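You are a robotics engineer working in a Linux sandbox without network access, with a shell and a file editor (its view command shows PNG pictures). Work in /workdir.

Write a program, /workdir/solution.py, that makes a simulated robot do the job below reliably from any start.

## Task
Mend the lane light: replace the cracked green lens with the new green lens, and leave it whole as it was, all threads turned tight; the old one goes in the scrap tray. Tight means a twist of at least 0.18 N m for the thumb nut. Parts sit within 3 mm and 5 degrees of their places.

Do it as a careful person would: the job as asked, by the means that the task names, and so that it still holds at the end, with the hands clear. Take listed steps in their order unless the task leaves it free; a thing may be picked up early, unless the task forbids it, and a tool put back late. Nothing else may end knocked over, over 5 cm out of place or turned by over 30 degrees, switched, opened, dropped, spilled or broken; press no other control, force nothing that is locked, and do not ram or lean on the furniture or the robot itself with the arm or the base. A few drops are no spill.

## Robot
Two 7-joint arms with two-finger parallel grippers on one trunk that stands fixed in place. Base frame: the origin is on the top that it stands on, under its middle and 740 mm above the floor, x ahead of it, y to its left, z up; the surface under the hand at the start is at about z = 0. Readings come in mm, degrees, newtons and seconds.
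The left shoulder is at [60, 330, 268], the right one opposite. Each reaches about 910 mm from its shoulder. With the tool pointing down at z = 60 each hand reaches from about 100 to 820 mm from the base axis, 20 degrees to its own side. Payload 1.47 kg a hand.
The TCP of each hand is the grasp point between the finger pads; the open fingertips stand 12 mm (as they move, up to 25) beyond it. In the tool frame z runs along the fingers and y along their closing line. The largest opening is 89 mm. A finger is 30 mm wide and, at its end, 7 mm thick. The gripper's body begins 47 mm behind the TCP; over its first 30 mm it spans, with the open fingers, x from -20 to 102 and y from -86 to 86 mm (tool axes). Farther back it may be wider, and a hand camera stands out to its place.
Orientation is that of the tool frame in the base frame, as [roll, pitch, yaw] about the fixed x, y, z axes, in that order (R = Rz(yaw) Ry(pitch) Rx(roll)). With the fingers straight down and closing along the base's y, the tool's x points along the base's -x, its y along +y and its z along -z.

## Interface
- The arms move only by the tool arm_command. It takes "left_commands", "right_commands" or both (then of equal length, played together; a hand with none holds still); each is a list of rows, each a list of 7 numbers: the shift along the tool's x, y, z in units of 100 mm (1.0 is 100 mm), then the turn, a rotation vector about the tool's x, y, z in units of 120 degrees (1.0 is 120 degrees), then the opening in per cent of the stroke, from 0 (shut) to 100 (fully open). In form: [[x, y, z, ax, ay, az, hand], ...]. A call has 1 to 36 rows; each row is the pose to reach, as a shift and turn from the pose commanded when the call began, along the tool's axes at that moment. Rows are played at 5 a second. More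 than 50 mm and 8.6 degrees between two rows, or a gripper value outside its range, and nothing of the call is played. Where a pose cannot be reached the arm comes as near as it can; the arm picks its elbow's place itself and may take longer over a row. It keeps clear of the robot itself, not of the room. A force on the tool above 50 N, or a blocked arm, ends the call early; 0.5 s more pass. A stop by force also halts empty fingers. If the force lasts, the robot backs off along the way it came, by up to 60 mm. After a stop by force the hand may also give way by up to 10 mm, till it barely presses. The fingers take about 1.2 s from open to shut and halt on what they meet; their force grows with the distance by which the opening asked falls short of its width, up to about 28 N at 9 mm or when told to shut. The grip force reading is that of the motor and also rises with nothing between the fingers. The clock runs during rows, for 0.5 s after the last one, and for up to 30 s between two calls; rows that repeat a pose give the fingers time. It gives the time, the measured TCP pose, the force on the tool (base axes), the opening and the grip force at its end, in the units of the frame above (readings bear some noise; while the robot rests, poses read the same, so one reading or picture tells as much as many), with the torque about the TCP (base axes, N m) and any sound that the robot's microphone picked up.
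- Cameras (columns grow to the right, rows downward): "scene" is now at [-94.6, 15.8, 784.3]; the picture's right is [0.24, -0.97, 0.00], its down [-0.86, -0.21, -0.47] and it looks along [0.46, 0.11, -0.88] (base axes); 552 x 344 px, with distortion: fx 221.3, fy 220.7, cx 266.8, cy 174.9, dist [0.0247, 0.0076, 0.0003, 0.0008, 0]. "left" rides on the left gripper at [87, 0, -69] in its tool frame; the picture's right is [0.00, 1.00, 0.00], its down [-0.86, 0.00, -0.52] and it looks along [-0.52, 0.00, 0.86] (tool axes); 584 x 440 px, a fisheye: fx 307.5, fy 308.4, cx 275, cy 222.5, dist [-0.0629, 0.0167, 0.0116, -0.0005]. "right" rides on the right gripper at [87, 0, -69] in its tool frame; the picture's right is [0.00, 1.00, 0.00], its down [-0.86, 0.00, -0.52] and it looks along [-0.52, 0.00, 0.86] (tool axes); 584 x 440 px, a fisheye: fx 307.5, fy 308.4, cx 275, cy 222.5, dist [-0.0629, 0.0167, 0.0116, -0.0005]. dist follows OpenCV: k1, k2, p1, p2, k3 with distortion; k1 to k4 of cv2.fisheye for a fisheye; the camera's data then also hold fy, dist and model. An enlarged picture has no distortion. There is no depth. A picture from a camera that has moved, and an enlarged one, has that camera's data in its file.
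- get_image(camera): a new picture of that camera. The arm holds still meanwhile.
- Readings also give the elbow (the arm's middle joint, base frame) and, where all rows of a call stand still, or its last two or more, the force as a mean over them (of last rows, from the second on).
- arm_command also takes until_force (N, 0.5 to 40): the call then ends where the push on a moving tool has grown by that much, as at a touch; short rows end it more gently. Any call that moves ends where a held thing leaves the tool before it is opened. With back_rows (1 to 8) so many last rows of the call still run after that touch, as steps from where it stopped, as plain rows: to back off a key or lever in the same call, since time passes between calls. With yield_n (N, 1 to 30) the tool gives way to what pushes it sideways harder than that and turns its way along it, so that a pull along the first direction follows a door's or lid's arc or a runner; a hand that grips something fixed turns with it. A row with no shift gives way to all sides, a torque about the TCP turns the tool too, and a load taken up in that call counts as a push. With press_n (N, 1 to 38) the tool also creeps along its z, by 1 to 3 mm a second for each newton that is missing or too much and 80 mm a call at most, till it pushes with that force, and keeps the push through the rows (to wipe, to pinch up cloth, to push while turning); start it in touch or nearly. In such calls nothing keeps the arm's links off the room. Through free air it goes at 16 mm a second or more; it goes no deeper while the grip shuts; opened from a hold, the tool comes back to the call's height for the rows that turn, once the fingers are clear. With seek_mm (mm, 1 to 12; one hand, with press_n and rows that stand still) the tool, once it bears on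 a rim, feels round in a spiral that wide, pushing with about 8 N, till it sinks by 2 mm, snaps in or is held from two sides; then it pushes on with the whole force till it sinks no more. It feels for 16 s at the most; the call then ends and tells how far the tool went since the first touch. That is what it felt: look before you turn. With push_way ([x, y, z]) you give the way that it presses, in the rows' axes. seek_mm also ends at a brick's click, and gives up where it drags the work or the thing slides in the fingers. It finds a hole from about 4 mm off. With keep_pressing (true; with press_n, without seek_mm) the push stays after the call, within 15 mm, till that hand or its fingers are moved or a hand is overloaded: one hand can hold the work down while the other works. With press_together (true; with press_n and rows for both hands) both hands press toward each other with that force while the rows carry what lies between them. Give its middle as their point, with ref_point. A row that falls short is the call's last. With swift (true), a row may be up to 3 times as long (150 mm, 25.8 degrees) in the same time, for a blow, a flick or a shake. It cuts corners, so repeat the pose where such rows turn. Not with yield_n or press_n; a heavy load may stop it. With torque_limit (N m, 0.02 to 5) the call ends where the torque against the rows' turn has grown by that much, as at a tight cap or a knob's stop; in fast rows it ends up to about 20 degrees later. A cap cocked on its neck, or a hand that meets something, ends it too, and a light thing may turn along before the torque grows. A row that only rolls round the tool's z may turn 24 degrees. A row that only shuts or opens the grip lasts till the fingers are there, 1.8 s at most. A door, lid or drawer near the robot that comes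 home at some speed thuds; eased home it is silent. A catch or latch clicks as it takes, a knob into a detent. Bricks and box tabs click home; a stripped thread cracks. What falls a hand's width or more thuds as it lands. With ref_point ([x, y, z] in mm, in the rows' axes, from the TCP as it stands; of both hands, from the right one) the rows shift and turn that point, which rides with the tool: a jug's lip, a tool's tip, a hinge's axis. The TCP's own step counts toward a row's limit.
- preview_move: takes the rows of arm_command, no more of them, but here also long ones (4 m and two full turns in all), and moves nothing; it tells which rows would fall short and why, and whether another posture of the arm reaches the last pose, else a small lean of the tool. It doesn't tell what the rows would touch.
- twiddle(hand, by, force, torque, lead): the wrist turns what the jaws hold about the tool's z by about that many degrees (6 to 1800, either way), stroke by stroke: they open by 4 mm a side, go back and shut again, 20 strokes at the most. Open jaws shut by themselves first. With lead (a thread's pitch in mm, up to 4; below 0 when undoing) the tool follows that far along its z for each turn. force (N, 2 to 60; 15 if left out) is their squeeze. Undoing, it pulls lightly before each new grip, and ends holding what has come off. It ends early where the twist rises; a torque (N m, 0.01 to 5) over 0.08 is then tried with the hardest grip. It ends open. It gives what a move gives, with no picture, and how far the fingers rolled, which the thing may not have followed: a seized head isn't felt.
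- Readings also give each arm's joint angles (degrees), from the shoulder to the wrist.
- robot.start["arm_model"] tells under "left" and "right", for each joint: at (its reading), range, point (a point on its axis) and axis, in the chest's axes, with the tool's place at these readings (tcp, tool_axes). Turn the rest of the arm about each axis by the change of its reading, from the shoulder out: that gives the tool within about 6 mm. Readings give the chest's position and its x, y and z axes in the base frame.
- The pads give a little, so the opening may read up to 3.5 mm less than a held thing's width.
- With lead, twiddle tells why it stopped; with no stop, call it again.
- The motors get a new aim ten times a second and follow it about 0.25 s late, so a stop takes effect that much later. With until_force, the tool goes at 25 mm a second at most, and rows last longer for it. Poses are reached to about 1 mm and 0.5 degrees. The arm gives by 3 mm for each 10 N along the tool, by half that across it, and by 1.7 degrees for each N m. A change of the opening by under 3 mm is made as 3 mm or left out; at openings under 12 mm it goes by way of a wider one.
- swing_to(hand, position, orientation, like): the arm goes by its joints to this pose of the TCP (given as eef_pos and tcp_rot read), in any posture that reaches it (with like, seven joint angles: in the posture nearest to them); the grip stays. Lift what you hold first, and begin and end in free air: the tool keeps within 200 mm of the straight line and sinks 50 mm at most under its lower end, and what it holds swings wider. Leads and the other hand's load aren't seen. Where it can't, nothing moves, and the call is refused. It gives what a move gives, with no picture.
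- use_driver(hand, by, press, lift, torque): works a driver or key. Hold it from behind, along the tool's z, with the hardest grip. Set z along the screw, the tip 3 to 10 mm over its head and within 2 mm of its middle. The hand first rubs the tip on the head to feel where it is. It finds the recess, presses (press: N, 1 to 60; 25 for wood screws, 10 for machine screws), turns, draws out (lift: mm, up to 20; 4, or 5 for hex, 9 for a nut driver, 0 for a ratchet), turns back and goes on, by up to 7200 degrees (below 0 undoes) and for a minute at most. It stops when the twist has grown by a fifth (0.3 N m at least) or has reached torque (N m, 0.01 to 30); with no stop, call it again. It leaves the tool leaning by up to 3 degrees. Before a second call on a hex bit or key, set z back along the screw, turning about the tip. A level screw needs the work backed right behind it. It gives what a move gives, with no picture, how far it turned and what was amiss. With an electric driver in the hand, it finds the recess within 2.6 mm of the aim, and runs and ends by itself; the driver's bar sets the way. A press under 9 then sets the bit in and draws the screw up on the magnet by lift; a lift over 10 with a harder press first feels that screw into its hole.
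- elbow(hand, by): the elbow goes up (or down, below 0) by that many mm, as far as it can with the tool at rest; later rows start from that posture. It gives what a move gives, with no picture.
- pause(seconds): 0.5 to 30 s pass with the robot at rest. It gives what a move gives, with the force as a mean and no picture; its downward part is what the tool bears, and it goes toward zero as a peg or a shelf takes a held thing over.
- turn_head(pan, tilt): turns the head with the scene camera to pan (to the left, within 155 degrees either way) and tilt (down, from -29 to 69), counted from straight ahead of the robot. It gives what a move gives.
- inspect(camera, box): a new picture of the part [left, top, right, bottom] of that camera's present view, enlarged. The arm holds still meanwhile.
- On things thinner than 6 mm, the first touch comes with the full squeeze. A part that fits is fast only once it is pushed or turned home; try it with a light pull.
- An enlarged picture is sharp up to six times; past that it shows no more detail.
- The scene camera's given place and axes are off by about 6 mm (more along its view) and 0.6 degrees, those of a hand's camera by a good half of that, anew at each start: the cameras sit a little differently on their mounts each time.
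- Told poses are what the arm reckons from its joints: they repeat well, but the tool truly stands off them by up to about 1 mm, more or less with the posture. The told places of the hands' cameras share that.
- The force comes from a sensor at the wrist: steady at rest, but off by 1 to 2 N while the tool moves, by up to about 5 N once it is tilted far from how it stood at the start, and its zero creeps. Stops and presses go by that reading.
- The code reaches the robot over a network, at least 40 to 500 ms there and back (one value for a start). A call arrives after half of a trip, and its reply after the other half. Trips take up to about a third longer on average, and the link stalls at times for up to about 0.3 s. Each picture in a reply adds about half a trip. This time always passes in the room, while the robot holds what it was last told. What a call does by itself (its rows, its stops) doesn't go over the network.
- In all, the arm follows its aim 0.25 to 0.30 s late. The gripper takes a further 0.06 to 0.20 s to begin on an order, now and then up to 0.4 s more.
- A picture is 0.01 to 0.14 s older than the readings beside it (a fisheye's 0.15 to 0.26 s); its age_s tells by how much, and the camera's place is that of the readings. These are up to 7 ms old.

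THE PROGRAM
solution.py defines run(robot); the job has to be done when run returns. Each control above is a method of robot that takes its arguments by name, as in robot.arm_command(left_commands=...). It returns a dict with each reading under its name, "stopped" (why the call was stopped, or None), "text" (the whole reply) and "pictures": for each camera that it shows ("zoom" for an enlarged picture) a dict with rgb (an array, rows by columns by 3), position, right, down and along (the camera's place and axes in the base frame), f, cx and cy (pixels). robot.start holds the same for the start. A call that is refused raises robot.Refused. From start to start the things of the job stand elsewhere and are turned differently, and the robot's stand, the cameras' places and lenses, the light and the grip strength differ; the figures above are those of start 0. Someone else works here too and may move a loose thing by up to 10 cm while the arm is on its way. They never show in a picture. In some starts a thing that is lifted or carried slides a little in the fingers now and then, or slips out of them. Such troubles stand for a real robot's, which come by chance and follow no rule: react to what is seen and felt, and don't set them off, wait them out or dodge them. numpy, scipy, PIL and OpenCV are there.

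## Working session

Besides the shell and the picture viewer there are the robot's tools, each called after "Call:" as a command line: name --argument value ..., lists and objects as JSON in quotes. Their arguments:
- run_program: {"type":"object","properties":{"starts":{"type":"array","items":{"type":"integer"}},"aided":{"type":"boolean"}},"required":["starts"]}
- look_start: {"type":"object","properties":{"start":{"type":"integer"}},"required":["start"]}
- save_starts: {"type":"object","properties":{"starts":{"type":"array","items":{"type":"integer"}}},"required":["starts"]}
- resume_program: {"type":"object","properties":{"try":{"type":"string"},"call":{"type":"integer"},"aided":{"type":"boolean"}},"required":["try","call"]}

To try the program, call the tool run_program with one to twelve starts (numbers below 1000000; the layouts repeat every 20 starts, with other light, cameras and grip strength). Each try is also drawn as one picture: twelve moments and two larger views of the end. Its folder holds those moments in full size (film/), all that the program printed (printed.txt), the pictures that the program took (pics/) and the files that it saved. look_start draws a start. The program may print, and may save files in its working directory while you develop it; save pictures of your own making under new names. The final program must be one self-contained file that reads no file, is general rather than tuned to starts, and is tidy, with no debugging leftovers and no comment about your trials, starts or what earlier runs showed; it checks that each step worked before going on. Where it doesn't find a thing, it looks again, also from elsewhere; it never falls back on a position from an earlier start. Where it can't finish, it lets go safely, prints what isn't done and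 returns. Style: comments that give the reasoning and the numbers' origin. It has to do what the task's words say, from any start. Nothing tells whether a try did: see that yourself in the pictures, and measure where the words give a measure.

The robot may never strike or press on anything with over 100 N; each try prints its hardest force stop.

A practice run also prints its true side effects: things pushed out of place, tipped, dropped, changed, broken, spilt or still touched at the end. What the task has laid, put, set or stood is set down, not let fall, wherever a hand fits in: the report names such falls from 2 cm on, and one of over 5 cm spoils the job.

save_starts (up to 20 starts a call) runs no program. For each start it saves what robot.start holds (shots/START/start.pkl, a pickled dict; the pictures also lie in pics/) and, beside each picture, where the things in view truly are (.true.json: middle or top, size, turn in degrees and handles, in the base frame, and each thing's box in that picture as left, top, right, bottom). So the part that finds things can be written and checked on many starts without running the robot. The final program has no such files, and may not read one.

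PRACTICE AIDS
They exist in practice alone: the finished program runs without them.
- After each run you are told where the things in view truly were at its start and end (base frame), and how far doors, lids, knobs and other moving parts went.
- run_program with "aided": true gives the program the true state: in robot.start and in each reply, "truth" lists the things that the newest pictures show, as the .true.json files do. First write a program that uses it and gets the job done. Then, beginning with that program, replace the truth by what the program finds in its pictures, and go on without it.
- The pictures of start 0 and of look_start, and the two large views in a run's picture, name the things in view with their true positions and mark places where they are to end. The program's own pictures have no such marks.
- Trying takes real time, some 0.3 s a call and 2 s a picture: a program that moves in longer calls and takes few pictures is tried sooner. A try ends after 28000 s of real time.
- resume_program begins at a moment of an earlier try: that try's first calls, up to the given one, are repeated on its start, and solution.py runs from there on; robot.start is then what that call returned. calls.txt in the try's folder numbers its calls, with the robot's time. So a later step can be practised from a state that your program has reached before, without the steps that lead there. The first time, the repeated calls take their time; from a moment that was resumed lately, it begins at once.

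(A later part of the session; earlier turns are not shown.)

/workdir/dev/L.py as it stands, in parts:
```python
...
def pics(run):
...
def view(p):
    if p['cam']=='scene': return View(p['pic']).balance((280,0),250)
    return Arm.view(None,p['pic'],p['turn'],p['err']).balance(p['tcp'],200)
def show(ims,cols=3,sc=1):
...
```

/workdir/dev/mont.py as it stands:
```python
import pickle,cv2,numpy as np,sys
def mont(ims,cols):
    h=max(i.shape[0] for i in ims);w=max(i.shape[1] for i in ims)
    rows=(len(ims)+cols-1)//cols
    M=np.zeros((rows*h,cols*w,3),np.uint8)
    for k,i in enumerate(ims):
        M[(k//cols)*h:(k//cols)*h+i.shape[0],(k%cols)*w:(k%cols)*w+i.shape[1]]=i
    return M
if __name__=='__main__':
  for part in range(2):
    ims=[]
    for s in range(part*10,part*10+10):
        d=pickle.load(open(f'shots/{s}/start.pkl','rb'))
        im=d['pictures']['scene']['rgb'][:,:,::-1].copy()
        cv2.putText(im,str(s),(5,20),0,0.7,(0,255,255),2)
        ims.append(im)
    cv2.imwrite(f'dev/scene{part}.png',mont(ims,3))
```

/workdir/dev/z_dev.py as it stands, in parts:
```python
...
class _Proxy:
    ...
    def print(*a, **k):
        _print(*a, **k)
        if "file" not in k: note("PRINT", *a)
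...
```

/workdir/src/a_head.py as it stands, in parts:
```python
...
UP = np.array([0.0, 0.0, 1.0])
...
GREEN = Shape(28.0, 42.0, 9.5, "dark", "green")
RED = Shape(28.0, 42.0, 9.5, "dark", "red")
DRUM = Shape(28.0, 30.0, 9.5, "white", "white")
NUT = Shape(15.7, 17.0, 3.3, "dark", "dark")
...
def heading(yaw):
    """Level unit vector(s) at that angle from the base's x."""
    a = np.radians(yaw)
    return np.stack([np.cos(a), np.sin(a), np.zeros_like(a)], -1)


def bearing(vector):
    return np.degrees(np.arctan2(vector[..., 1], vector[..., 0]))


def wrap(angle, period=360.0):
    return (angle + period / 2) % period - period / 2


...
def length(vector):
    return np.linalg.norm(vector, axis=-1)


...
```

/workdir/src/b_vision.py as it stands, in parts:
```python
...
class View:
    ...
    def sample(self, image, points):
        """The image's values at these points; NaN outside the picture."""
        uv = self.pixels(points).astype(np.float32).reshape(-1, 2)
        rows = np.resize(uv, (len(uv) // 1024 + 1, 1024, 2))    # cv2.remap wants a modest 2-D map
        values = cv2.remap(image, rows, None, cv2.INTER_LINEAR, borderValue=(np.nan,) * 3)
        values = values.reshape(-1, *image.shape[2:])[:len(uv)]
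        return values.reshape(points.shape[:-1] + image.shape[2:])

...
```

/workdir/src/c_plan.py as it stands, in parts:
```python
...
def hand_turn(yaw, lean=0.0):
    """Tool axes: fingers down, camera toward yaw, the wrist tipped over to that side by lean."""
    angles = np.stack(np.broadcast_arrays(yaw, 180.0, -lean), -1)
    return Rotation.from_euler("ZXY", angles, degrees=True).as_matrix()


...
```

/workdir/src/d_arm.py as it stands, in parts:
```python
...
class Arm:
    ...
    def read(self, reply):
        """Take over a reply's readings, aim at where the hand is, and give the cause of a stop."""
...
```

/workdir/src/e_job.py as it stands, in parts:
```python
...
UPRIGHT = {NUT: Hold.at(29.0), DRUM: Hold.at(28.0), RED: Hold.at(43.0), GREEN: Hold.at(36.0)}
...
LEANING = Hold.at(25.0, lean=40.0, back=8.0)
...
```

```bash
cd /workdir; cat > dev/ctx.sh <<'E'
#!/bin/bash
# ctx.sh run before after [nth]
n=$(grep -n "PRINT" /workdir/runs/$1/log.txt | sed -n "${4:-1}p" | cut -d: -f1)
echo "--- $1"; sed -n "$((n-$2>0?n-$2:1)),$((n+$3))p" /workdir/runs/$1/log.txt | sed -E "s/'//g; s/_commands//; s/arm_command/cmd/; s/\.0([],}])/\1/g; s/, /,/g; s/like: \[[^]]*\],//; s/position: \[[^]]*\],//" | cut -c1-${W:-210}
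E
chmod +x dev/ctx.sh; dev/ctx.sh 011_start4 5 22; dev/ctx.sh 011_start11 5 12; dev/ctx.sh 011_start10 8 8;  dev/ctx.sh 011_start9 6 12; dev/ctx.sh 011_start8 3 8
```

```text
--- 011_start4
[458]   # 152 cmd {left: [0,0,-2.32,0]} p [424.7,351.5,259.7] gap 56.0 F [0,-0.2,0.1] 
[458] look lifted
[458]   # 153 get_image {camera: left}  
[458]       truth number drum [425,352,247] -141.0 0
[460]   # 154 swing_to {hand: left,orientation: [-180,0,110.3]} p [416.7,297.9,260.3] gap 24.0 F [-0.4,-0.6,0.3] q [6.1,-22.9,-0.7,134.1,-0.5,68.8,-35.6] STOP stopped (left hand): the held thing left the tool; 
[460] PRINT number drum: stopped (left hand): the held thing left the tool; the commanded pose is now the measured one
[460]   # 155 get_image {camera: left}  
[460]       truth number drum [409,310,15] -144.0 0
[460]   # 156 get_image {camera: scene}  
[464]   # 157 cmd {left: [0,0,0,90]} p [416.9,297.9,259.4] gap 80.4 F [-0.4,-0.3,0.3] 
[465]   # 158 cmd {left: [-0,-0,-0.75,90]} p [417.4,298.6,335.1] gap 80.4 F [-0.2,-0.2,0.1] 
[469]   # 159 swing_to {hand: left,orientation: [180,0,110]} p [417.7,298.3,334.9] gap 80.4 F [0,-0.1,0.3] q [3.4,-23.3,1.3,122.2,0.6,81.1,114.5] 
[469]   # 160 preview_move {left: [0,0,0,90]} every row is in reach 
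[469]   # 161 get_image {camera: left}  
[469] sight number drum [409.39 309.12   0.  ] 1.0
[469]    rim [409.27 308.78  30.  ]
[469] route number drum left 0.0 post None
[476]   # 162 swing_to {hand: left,orientation: [-180,0,-150]} p [409.6,309.3,260.1] gap 80.4 F [-0.1,-0.4,0.7] q [4.2,-24.4,-0.7,135.3,-0.3,69.2,-146.2] 
[476]   # 163 preview_move {left: [0,-0,2.32,90]} every row is in reach 
[478]   # 164 cmd {left: [0,-0,1.52,90]} p [409.7,308.6,108.1] gap 80.4 F [-0.3,-0.5,0.6] 
[478]   # 165 get_image {camera: left}  
[478] sight number drum [410.7  307.28   0.  ] 0.18
[478] PRINT number drum: it is not where it was
[478]   # 166 get_image {camera: left}  
[478]   # 167 get_image {camera: scene}  
[481]   # 168 cmd {left: [0,0,-2.27,90]} p [409.4,308.6,335.1] gap 80.4 F [-0.2,-0.2,0.4] 
[487]   # 169 swing_to {hand: left,orientation: [180,0,110]} p [409.4,308.8,334.6] gap 80.4 F [-0.2,-0.3,0.2] q [0.2,-25.1,2.5,123.6,1.2,81.4,112.3] 
[487]   # 170 preview_move {left: [0,0,0,90]} every row is in reach 
--- 011_start11
[385]   # 120 cmd {right: [0,-0,0.5,90],until_force: 6} p [334.7,-471.2,43.1] gap 80.5 F [0.2,-0.6,-0.4] 
[387]   # 121 cmd {right: [0,0,0,0]} p [334.3,-471,42.9] gap 54.0 F [-0.2,-0.3,0] 
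[387] look gripped
[387]   # 122 get_image {camera: right}  
[389]   # 123 cmd {right: [-0,0,-2.17,0]} p [333.7,-471.2,141.8] gap 12.8 F [0.1,-0.1,-0.1] STOP stopped in row 6 (right hand): the held thing left the tool; the commanded pose is now the measured one
[389] PRINT red lens: stopped in row 6 (right hand): the held thing left the tool; the commanded pose is now the measured one
[389]   # 124 get_image {camera: right}  
[389]       truth red lens [335,-465,21] -147.0 0
[389]   # 125 get_image {camera: scene}  
[393]   # 126 cmd {right: [0,0,0,90]} p [333.9,-471,141.5] gap 80.0 F [0.2,0,-0.1] 
[395]   # 127 cmd {right: [-0.01,-0,-1.93,90]} p [333.8,-471,335.2] gap 80.0 F [0,-0.2,0] 
[396]   # 128 swing_to {hand: right,orientation: [180,0,-130]} p [333.8,-471.1,335] gap 80.0 F [0.1,-0.3,0.2] q [-28.5,-33.3,0.7,129.5,0.7,83.8,101.9] 
[396]   # 129 preview_move {right: [0,0,0,90]} every row is in reach 
[396]   # 130 get_image {camera: right}  
[396] sight red lens [ 335.   -464.75    0.  ] 0.93
[396]    rim [ 334.34 -465.83   42.  ]
[396] route red lens right 0.0 post None
[398]   # 131 swing_to {hand: right,orientation: [180,0,-130]} p [334.1,-465.5,260.4] gap 80.0 F [0.2,0.1,-0.1] q [-27,-33.8,0.4,142,0.5,71.9,103] 
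--- 011_start10
[452]   # 161 cmd {right: [0,-0,1.51,62]} p [184.8,4.6,109.1] gap 56.0 F [-0.6,-0.3,-0.3] 
[452]   # 162 get_image {camera: right}  
[452]       truth number drum [310,-120,155] -90.0 0
[452] sight thumb nut [183.46   4.93   0.  ] 1.0
[452]    rim [183.22   4.3   17.  ]
[454]   # 163 cmd {right: [-0.01,-0,0.3,62]} p [183.1,4.7,78.8] gap 56.0 F [-0.7,-0.5,-0.3] 
[457]   # 164 cmd {right: [0,-0,0.5,62],until_force: 6} p [182.9,4.3,29.2] gap 56.0 F [-0.5,-0.4,-0.3] 
[459]   # 165 cmd {right: [0,0,0,0]} p [182.9,4.3,29.3] gap 0.0 F [-0.6,-0.3,-0.4] 
[459] PRINT thumb nut: it is not between the fingers
[459]   # 166 get_image {camera: right}  
[459]       truth thumb nut [227,73,9] -138.0 0
[459]   # 167 get_image {camera: scene}  
[462]   # 168 cmd {right: [0,0,0,90]} p [182.9,4.3,29.2] gap 80.5 F [-0.6,-0.3,-0.4] 
[464]   # 169 cmd {right: [-0,0,-3.06,90]} p [183.6,3.8,335.2] gap 80.5 F [-0.4,-0.2,-0.7] 
[467]   # 170 swing_to {hand: right,orientation: [180,0,130]} p [184,3.9,335] gap 80.5 F [-0.4,-0.4,-0.5] q [68.7,-23.8,0.7,122.6,0.3,81.1,-60.5] 
[467]   # 171 preview_move {right: [0,0,0,90]} every row is in reach 
[467]   # 172 get_image {camera: right}  
--- 011_start9
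[314]   # 86 preview_move {right: [0,-0,0.75,0]} every row is in reach 
[316]   # 87 cmd {right: [0,-0,0.75,0]} p [309.2,236.1,260.1] gap 54.3 F [0.2,-0.6,-0.5] 
[316]   # 88 get_image {camera: right}  
[316]       truth cracked green lens [310,233,249] 131.0 41
[316] tray close [309.48 241.56  89.68] 1.0
[318]   # 89 cmd {right: [0,0,-1.4,0]} p [310,235.5,377.8] gap 54.3 F [0.1,-0.5,-0.7] 
[318] PRINT cracked lens: the right hand fell short
[318]   # 90 get_image {camera: right}  
[318]       truth cracked green lens [311,233,366] 131.0 41
[318]   # 91 get_image {camera: right}  
[322]   # 92 swing_to {hand: right,orientation: [180,40,0]} p [164.5,-195.1,260.3] gap 53.9 F [2.4,-0.6,-1.5] q [28.5,-32.8,-2.1,143.6,16.5,105,26.4] 
[322]   # 93 preview_move {right: [1.47,-0,1.75,0]} every row is in reach 
[324]   # 94 cmd {right: [1.15,-0,1.37,0]} p [164.8,-195.1,80.6] gap 53.9 F [2.1,-0.8,-1.2] 
[326]   # 95 cmd {right: [0.35,-0,0.42,0],until_force: 4} p [165.6,-194.6,63.5] gap 0.0 F [2.5,-1.1,0.2] STOP stopped in row 6 (right hand): the held thing left the tool; the commanded pose is now the measured 
[326] PRINT Stopped: it is not between the fingers. Not done: put the cracked lens in the tray; fit the new lens; fit the red lens; fit the number drum; fit the thumb nut; tighten the thumb nut; take the hands 
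--- 011_start8
[317]       truth cracked green lens [310,238,249] 96.0 40
[317] tray close [308.87 241.38  89.97] 1.0
[319]   # 87 cmd {right: [0,0,-1.4,0]} p [309.2,238.8,373.5] gap 54.8 F [0.3,0.1,-0.2] 
[319] PRINT cracked lens: the right hand fell short
[319]   # 88 get_image {camera: right}  
[319]       truth cracked green lens [310,237,362] 96.0 40
[319]   # 89 get_image {camera: right}  
[319]   # 90 swing_to {hand: right,orientation: [180,40,0]} REFUSED it found no way there; nothing moved
[319]   # 91 swing_to {hand: right,orientation: [180,40,-30]} REFUSED it found no way there; nothing moved
[319]   # 92 swing_to {hand: right,orientation: [180,40,-40]} REFUSED it found no way there; nothing moved
[319]   # 93 swing_to {hand: right,orientation: [180,40,130]} REFUSED it found no way there; nothing moved
[319]   # 94 swing_to {hand: right,orientation: [180,40,10]} REFUSED it found no way there; nothing moved
```

```bash
cd /workdir && cat > dev/t_slide.py <<'E'
exec(open('/workdir/dev/L.py').read())
H={'green lens':GREEN,'cracked green lens':GREEN,'red lens':RED,'number drum':DRUM,'thumb nut':NUT}
for d in sorted(glob.glob(f'runs/{sys.argv[1]}_*')):
    run=d[5:]; P=pics(run); out=[]
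    for n,p in P.items():
        if p['cam']=='scene': continue
        for k,s in H.items():
            if k in p['T'] and length(np.array(p['T'][k]['centre'])-p['tcp'])<50 and abs(p['gap']-2*s.radius)<5:
                lean=np.degrees(np.arccos(-p['turn'][2,2]))
                h=LEANING if s is GREEN and (lean>20 or p['T'][k]['tilt']>20) else UPRIGHT[s]
                c=p['turn'].T@(p['T'][k]['centre']-p['tcp'])-(h.foot+hand_turn(0.,h.lean).T@UP*s.height/2)
                c=hand_turn(0.,h.lean)@c; tl=p['T'][k]['tilt']-abs(lean-h.lean)
                if length(c)>2.5 or abs(tl)>1.6: out.append(f'{n} {k[:5]} {np.round(c).astype(int)} t{tl:.0f}')
    print(run,'; '.join(out))
E
python dev/t_slide.py 011; grep -h -E "calib|final nut" runs/011_*/log.txt | cut -c1-170; grep -h -E "cone|seat|nut on" runs/011_*/log.txt | tr -s ' ' | tr '\n' ' '; python - <<'E'
exec(open('/workdir/dev/L.py').read())
P=pics('011_start4'); Q=pics('011_start5'); R=pics('011_start6')
show([P[165],P[156],Q[4],R[4]],2,1.2)
E
```

```text
011_start0 53 red l [  0   0 -27] t-0
011_start10 53 red l [  0  -1 -27] t-0
011_start11 53 red l [ -1   0 -27] t-0
011_start14 53 red l [ -1   0 -27] t-0
011_start2 53 red l [  0   1 -27] t-0
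011_start3 53 red l [ -1   1 -27] t-0; 55 numbe [-2  1 -2] t-0; 110 crack [-4  1  0] t-0; 112 crack [-4  1 -1] t-0; 115 crack [-4 -1 -1] t0; 117 crack [-5 -1 -1] t0; 118 crack [-5 -1 -1] t0; 132 crack [-4  1  0] t-0; 134 crack [-4  1  0] t-0; 137 crack [-4 -2 -1] t0; 139 crack [-4 -1 -1] t0; 140 crack [-4 -1 -1] t0
011_start4 60 red l [  0   0 -27] t-0
011_start5 64 red l [  0   0 -27] t-0
011_start6 53 red l [  0   0 -27] t-0
011_start7 53 red l [  0   0 -27] t-0
011_start8 53 red l [  0   0 -27] t-0
011_start9 53 red l [  0   0 -27] t-0
[33] calib [309.92  30.16   1.01  -1.11  -1.46   0.17  -0.12   0.08] [-0.13 -0.17 -0.03  0.14  0.35  0.02 -0.11 -0.02 -0.06  0.03]
[605] final nut [309.9   30.66 187.  ] [309.92  30.16]
[36] calib [ 309.26 -120.01    2.28    1.89   -8.15    0.31   -0.23    0.14] [ 0.1   0.21  0.13  0.06  0.12  0.07 -0.21 -0.12 -0.14 -0.23]
[662] final nut [ 309.26 -119.25  187.  ] [ 309.26 -120.01]
[40] calib [ 309.76 -170.23   -0.73    0.65    0.75   -0.41   -0.06   -0.04] [-0.11 -0.   -0.02  0.08 -0.12 -0.05  0.25 -0.    0.02 -0.02]
[685] final nut [ 309.5  -170.28  187.  ] [ 309.76 -170.23]
[40] calib [ 310.39 -171.02    0.47   -2.43   -2.37   -0.04   -0.42   -0.05] [-0.3   0.16  0.2   0.25  0.09 -0.13  0.12 -0.19 -0.12 -0.08]
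[663] final nut [ 310.33 -170.89  187.  ] [ 310.39 -171.02]
[35] calib [260.2  -70.47  -0.19  -1.14   3.83   0.14  -0.56  -0.09] [-0.1  -0.03  0.01  0.13  0.13  0.41 -0.01 -0.4  -0.03 -0.1 ]
[628] final nut [260.25 -70.87 187.  ] [260.2  -70.47]
[32] calib [311.46 -69.6    1.69   1.41   7.43  -0.09   0.     0.17] [-0.11 -0.03  0.25  0.1  -0.01  0.07  0.07 -0.12 -0.19 -0.02]
[36] calib [324.88 126.75  -2.59  -3.05   5.32   0.12  -0.27   0.05] [ 0.06 -0.09 -0.15  0.02  0.17  0.39 -0.1  -0.17  0.02 -0.11]
[34] calib [ 210.05 -120.01   -3.29   -0.23    4.02   -0.01   -0.34   -0.2 ] [-0.2   0.16 -0.04 -0.03 -0.    0.11  0.   -0.21  0.25 -0.03]
[33] calib [260.14 -70.05   0.14   0.5    2.17  -0.31  -0.44   0.07] [-0.06 -0.36 -0.11  0.27 -0.04  0.28  0.26 -0.27 -0.03  0.06]
[41] calib [309.97  29.76  -2.18  -3.2    4.65   0.11  -0.42  -0.11] [-0.09  0.12  0.25  0.06  0.14  0.05 -0.15 -0.23 -0.15 -0.01]
[709] final nut [309.88  29.45 187.  ] [309.97  29.76]
[32] calib [309.41 -69.94   2.07  -0.93  -1.56   0.04  -0.15   0.08] [-0.02 -0.08  0.03  0.1   0.06  0.02  0.02 -0.11 -0.1   0.06]
[36] calib [309.76 -69.88   4.9   -1.1   -7.95   0.08   0.01  -0.12] [-0.05 -0.06 -0.26  0.16  0.12 -0.02 -0.05  0.02  0.24 -0.1 ]
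[343] cone [ 0.18 0.08 96.07] [349] seat [ 0.18 -0.02 0.27] [375] cone [ 0.08 0.14 54. ] [379] seat [ 0.88 -0.76 0. ] [405] cone [-1.32 1.44 11.9 ] [407] seat [-0.82 0.54 -0.3 ] [437] nut on [ 0.78 -0.16 6.2 ] [374] cone [-0.39 0.37 95.97] [380] seat [-0.19 0.27 0.47] [409] cone [ 0.34 -0.39 53.7 ] [412] seat [ 0.44 -0.19 0.2 ] [441] cone [-0.16 -1.69 11.9 ] [443] seat [ 0.34 -1.49 0.6 ] [493] nut on [ 0.44 -0.69 6.1 ] [365] cone [-0.02 -0.14 95.57] [371] seat [ 0.08 -0.34 0.47] [422] cone [ 0.04 0.13 54.2 ] [426] seat [ 0.34 0.43 -0.3 ] [455] cone [-0.56 0.83 12.2 ] [457] seat [-0.06 1.33 0.2 ] [502] nut on [0.54 0.43 5.7 ] [371] cone [-0.23 -0.28 96.17] [377] seat [-0.13 -0.08 -0.33] [410] cone [ 0.21 -0.48 53.9 ] [414] seat [0.61 0.22 0.4 ] [446] cone [-0.89 0.82 12.6 ] [448] seat [-0.69 0.92 0.3 ] [486] nut on [-0.19 0.32 5.6 ] [347] cone [ 0.19 0.03 95.77] [353] seat [0.29 0.03 0.17] [381] cone [-0.3 -0.03 53.9 ] [386] seat [0.5 0.87 0.4 ] [417] cone [-0.6 -0.23 12. ] [419] seat [-0.7 -0.23 -0.2 ] [461] nut on [-1.2 -0.93 6.3 ] [395] cone [ 0.79 -0.09 95.57] [401] seat [0.49 0.01 1.07] [432] cone [-0.48 0.55 54.5 ] [436] seat [-0.18 1.05 0.2 ] [389] cone [-0.31 -0.53 96.17] [396] seat [-0.01 -0.63 -0.13] [434] cone [-0.47 -0.16 53.8 ] [438] seat [-0.47 -0.46 -0.2 ] [474] cone [ 0.03 0.04 11.7 ] [477] seat [ 0.93 -0.86 -0.3 ] [529] nut on [-1.47 -0.26 5.9 ] /workdir/dev/t_slide.py:9: RuntimeWarning: invalid value encountered in arccos
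  lean=np.degrees(np.arccos(-p['turn'][2,2]))
```

View /workdir/dev/v.png

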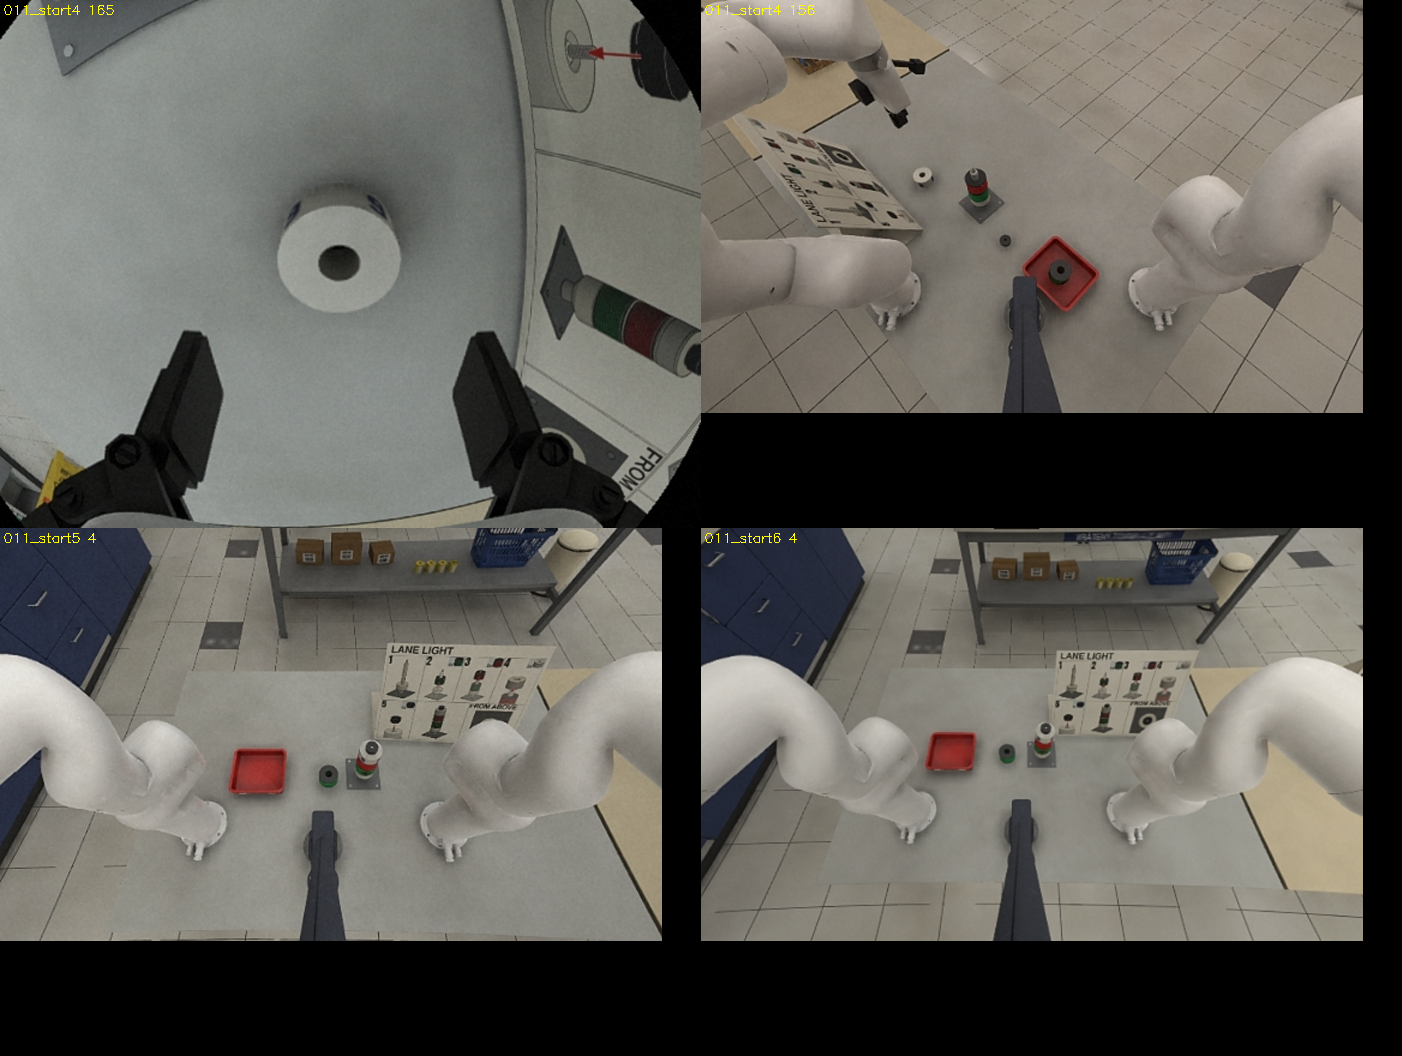

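```bash
cd /workdir && python - <<'E'
exec(open('/workdir/dev/L.py').read())
ims=[]
for f in ('runs/002_start0/side_z','runs/002_start0/l_light','runs/002_start0/leaf3'):
    ims.append((pickle.load(open(f+'.pkl','rb'))['rgb'],f))
# unwrap the drum in hand
rows=[]
for run in ('011_start0','011_start2','011_start7'):
  P=pics(run)
  for n,p in P.items():
    if 'number drum' in p['T'] and p['cam']!='scene':
        t=p['T']['number drum']; c=np.array(t['centre']); v=view(p)
        if length(c-v.origin)<215 and len(rows)<12 and n not in (37,38,39,40,55):
            a=np.arange(0,360,0.62); z=np.arange(18,-18,-0.25)
            pts=c+28*heading(t['yaw']+a)[None]+z[:,None,None]*UP
            im=np.nan_to_num(v.sample(v.rgb,pts)); im[:,np.abs(wrap(t['yaw']+a-bearing(v.origin-c)))>70]=0
            rows.append(im)
ims+= [np.vstack(rows[i:i+4]) for i in (0,4,8)]
show(ims,3,0.9)
E
```

```text
(no output)
```

View /workdir/dev/v.png

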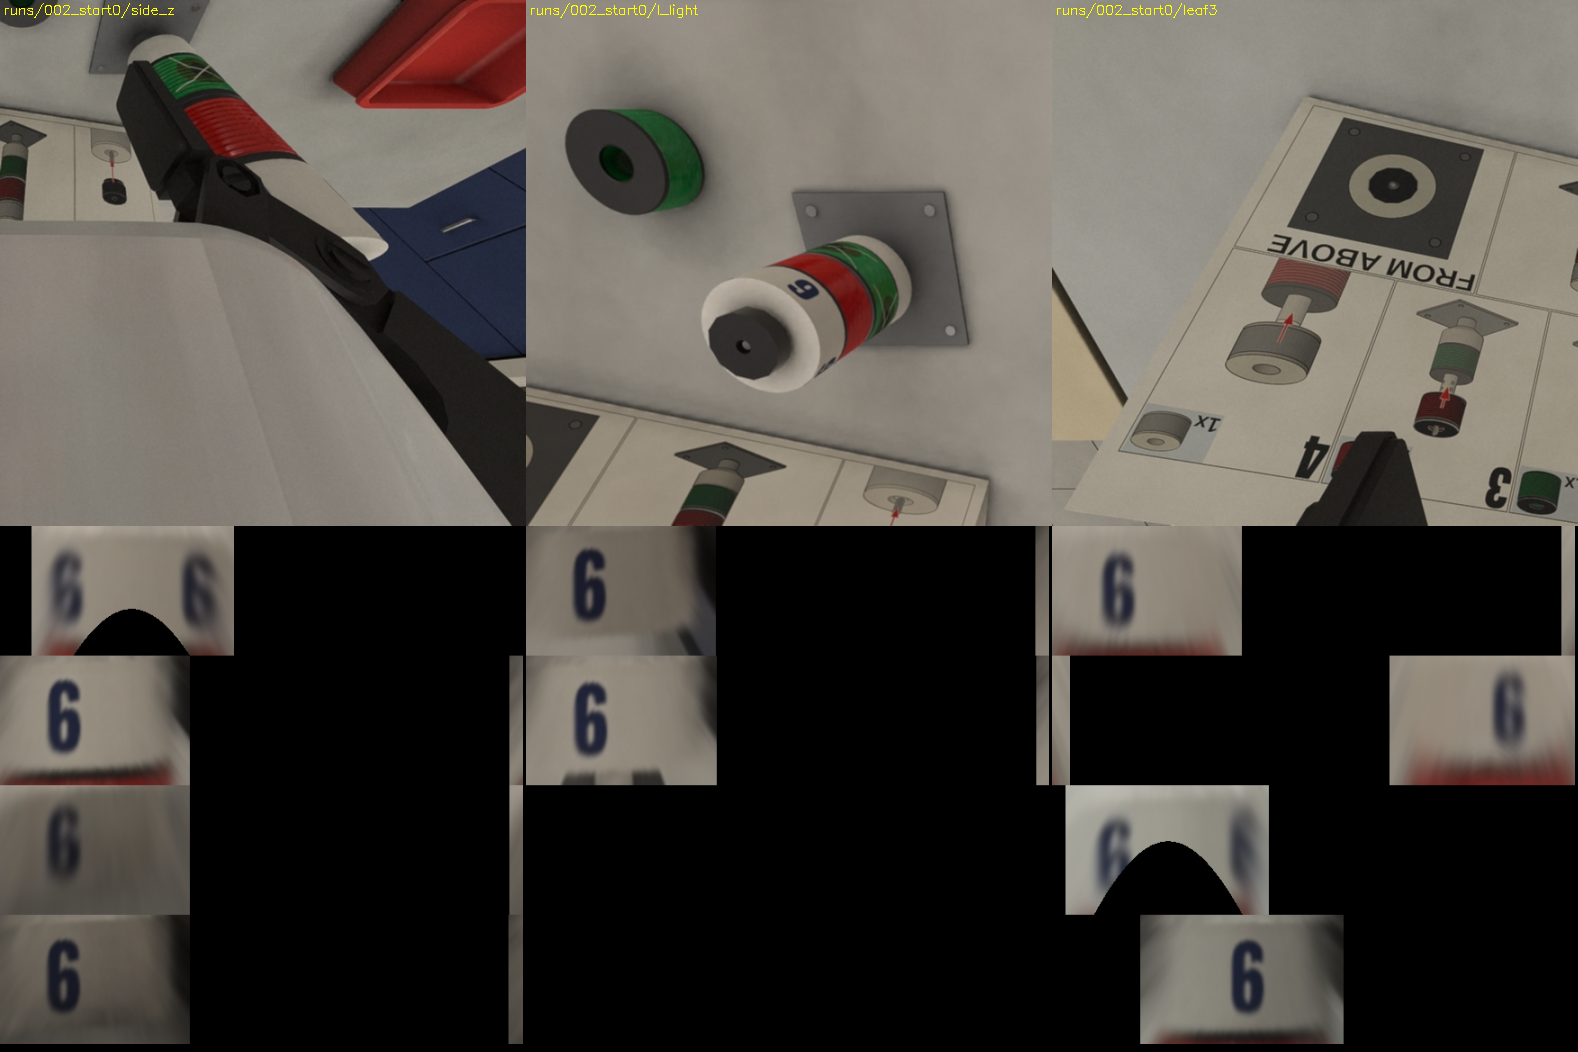

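```bash
cd /workdir && for r in 11 14; do sed -n '/fit the thumb nut/,$p' runs/011_start$r/log.txt | grep -E "twiddle|truth (num|red)|twist|nut on" | sed -E "s/'//g" | cut -c1-230; done; sed -n '/== tighten/,$p' runs/011_start11/log.txt | grep arm_comm | cut -c1-200; grep -h twiddle runs/011_start3/log.txt | cut -c1-250; grep -h "\] twist" runs/011_*/log.txt | tr '\n' ' '; for r in 0 2 7 10 11 14; do grep -h twiddle runs/011_start$r/log.txt | sed -E 's/.*rolled ([-0-9.]*).*/\1/' | tr '\n' ' '; echo; done
```

```text
[466]       truth number drum [311.0, -170.0, 155.0] -85.0 0
[502] nut on [0.54 0.43 5.7 ]
[570]   # 186 twiddle {hand: right, by: 1800, force: 20, torque: 0.3, lead: 1.0} p [310.8, -169.9, 202.8] gap 47.2 F [-0.1, -0.7, -0.6] rolled 1000.0 
[636]   # 188 twiddle {hand: right, by: 1800, force: 20, torque: 0.3, lead: 1.0} p [309.2, -170.3, 199.9] gap 47.2 F [0.2, -0.4, -0.1] rolled 900.0 
[674]   # 190 twiddle {hand: right, by: 1800, force: 20, torque: 0.3, lead: 1.0} p [309.3, -170.7, 198.3] gap 47.2 F [-0.1, -0.7, 0.0] rolled 262.0 STOP the twist at the wrist rose to the torque asked for
[678] twist 0.16 0.17
[680] twist 0.31 0.17
[458]       truth red lens [310.0, -170.0, 119.0] -89.0 0
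[458]       truth number drum [311.0, -170.0, 155.0] -89.0 0
[486] nut on [-0.19  0.32  5.6 ]
[552]   # 172 twiddle {hand: right, by: 1800, force: 20, torque: 0.3, lead: 1.0} p [310.4, -170.2, 202.9] gap 47.1 F [0.2, 0.2, 0.0] rolled 1030.0 
[617]   # 174 twiddle {hand: right, by: 1800, force: 20, torque: 0.3, lead: 1.0} p [310.3, -170.2, 199.3] gap 47.1 F [0.3, 0.3, 0.3] rolled 900.0 
[654]   # 176 twiddle {hand: right, by: 1800, force: 20, torque: 0.3, lead: 1.0} p [310.2, -170.3, 198.7] gap 47.1 F [0.3, 0.4, 0.2] rolled 206.0 STOP the twist at the wrist rose to the torque asked for
[658] twist 0.67 -0.31
[572]   # 187 arm_command {'right_commands': [0.01, -0.0, 0.01, 53]} p [309.6, -170.1, 201.6] gap 47.2 F [0.2, -0.5, -0.4] 
[637]   # 189 arm_command {'right_commands': [-0.01, -0.0, 0.0, 53]} p [309.0, -170.2, 198.9] gap 47.2 F [0.1, -0.5, -0.4] 
[675]   # 191 arm_command {'right_commands': [0.0, -0.01, -0.01, 53]} p [310.5, -169.5, 199.4] gap 47.2 F [0.3, -0.7, 0.2] 
[677]   # 192 arm_command {'right_commands': [0.0, 0.0, 0.0, 0]} p [310.1, -170.3, 199.2] gap 31.2 F [-0.8, -3.1, 0.9] 
[678]   # 193 arm_command {'right_commands': [0.0, 0.0, 0.0, 0]} p [310.2, -170.2, 199.2] gap 30.8 F [0.2, -5.3, 1.3] 
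[680]   # 194 arm_command {'right_commands': [0.0, 0.0, 0.0, 0]} p [310.2, -170.2, 199.2] gap 30.8 F [0.1, -5.5, 0.5] 
[682]   # 195 arm_command {'right_commands': [0.0, 0.0, 0.0, 62]} p [310.2, -170.2, 199.1] gap 55.2 F [-0.3, -0.9, -0.4] 
[683]   # 196 arm_command {'right_commands': [0.0, 0.0, 0.0, 62]} p [310.2, -169.6, 199.0] gap 55.2 F [-0.4, -0.3, 0.0] 
[685]   # 197 arm_command {'right_commands': [0.0, 0.0, -0.61, 62]} p [309.6, -169.6, 260.0] gap 55.2 F [-0.1, -0.6, -0.4] 
[107]   # 32 twiddle {'hand': 'right', 'by': -1800, 'force': 20, 'torque': 0.6, 'lead': -1.0} p [311.3, -69.7, 202.1] gap 47.2 F [0.3, 0.3, 0.0] rolled -860.0 
[183]   # 34 twiddle {'hand': 'right', 'by': -1800, 'force': 20, 'torque': 0.6, 'lead': -1.0} p [310.9, -70.0, 204.9] gap 47.2 F [0.0, 0.2, -0.1] rolled -900.0 
[231]   # 36 twiddle {'hand': 'right', 'by': -1800, 'force': 20, 'torque': 0.6, 'lead': -1.0} p [310.7, -69.9, 210.9] gap 30.7 F [0.1, 0.1, -0.2] rolled -540.0 STOP it has come off its thread and is still held
[601] twist 0.3 -0.05 [658] twist 0.47 -0.14 [678] twist 0.16 0.17 [680] twist 0.31 0.17 [658] twist 0.67 -0.31 [624] twist 0.5 -0.14 [704] twist 0.4 -0.09 -860.0 -760.0 -720.0 1080.0 900.0 126.0 
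-940.0 -720.0 -550.0 1090.0 900.0 132.0 
-1030.0 -740.0 -540.0 930.0 900.0 299.0 
-870.0 -720.0 -720.0 1170.0 900.0 83.0 
-1030.0 -730.0 -540.0 1000.0 900.0 262.0 
-1010.0 -720.0 -540.0 1030.0 900.0 206.0 
```

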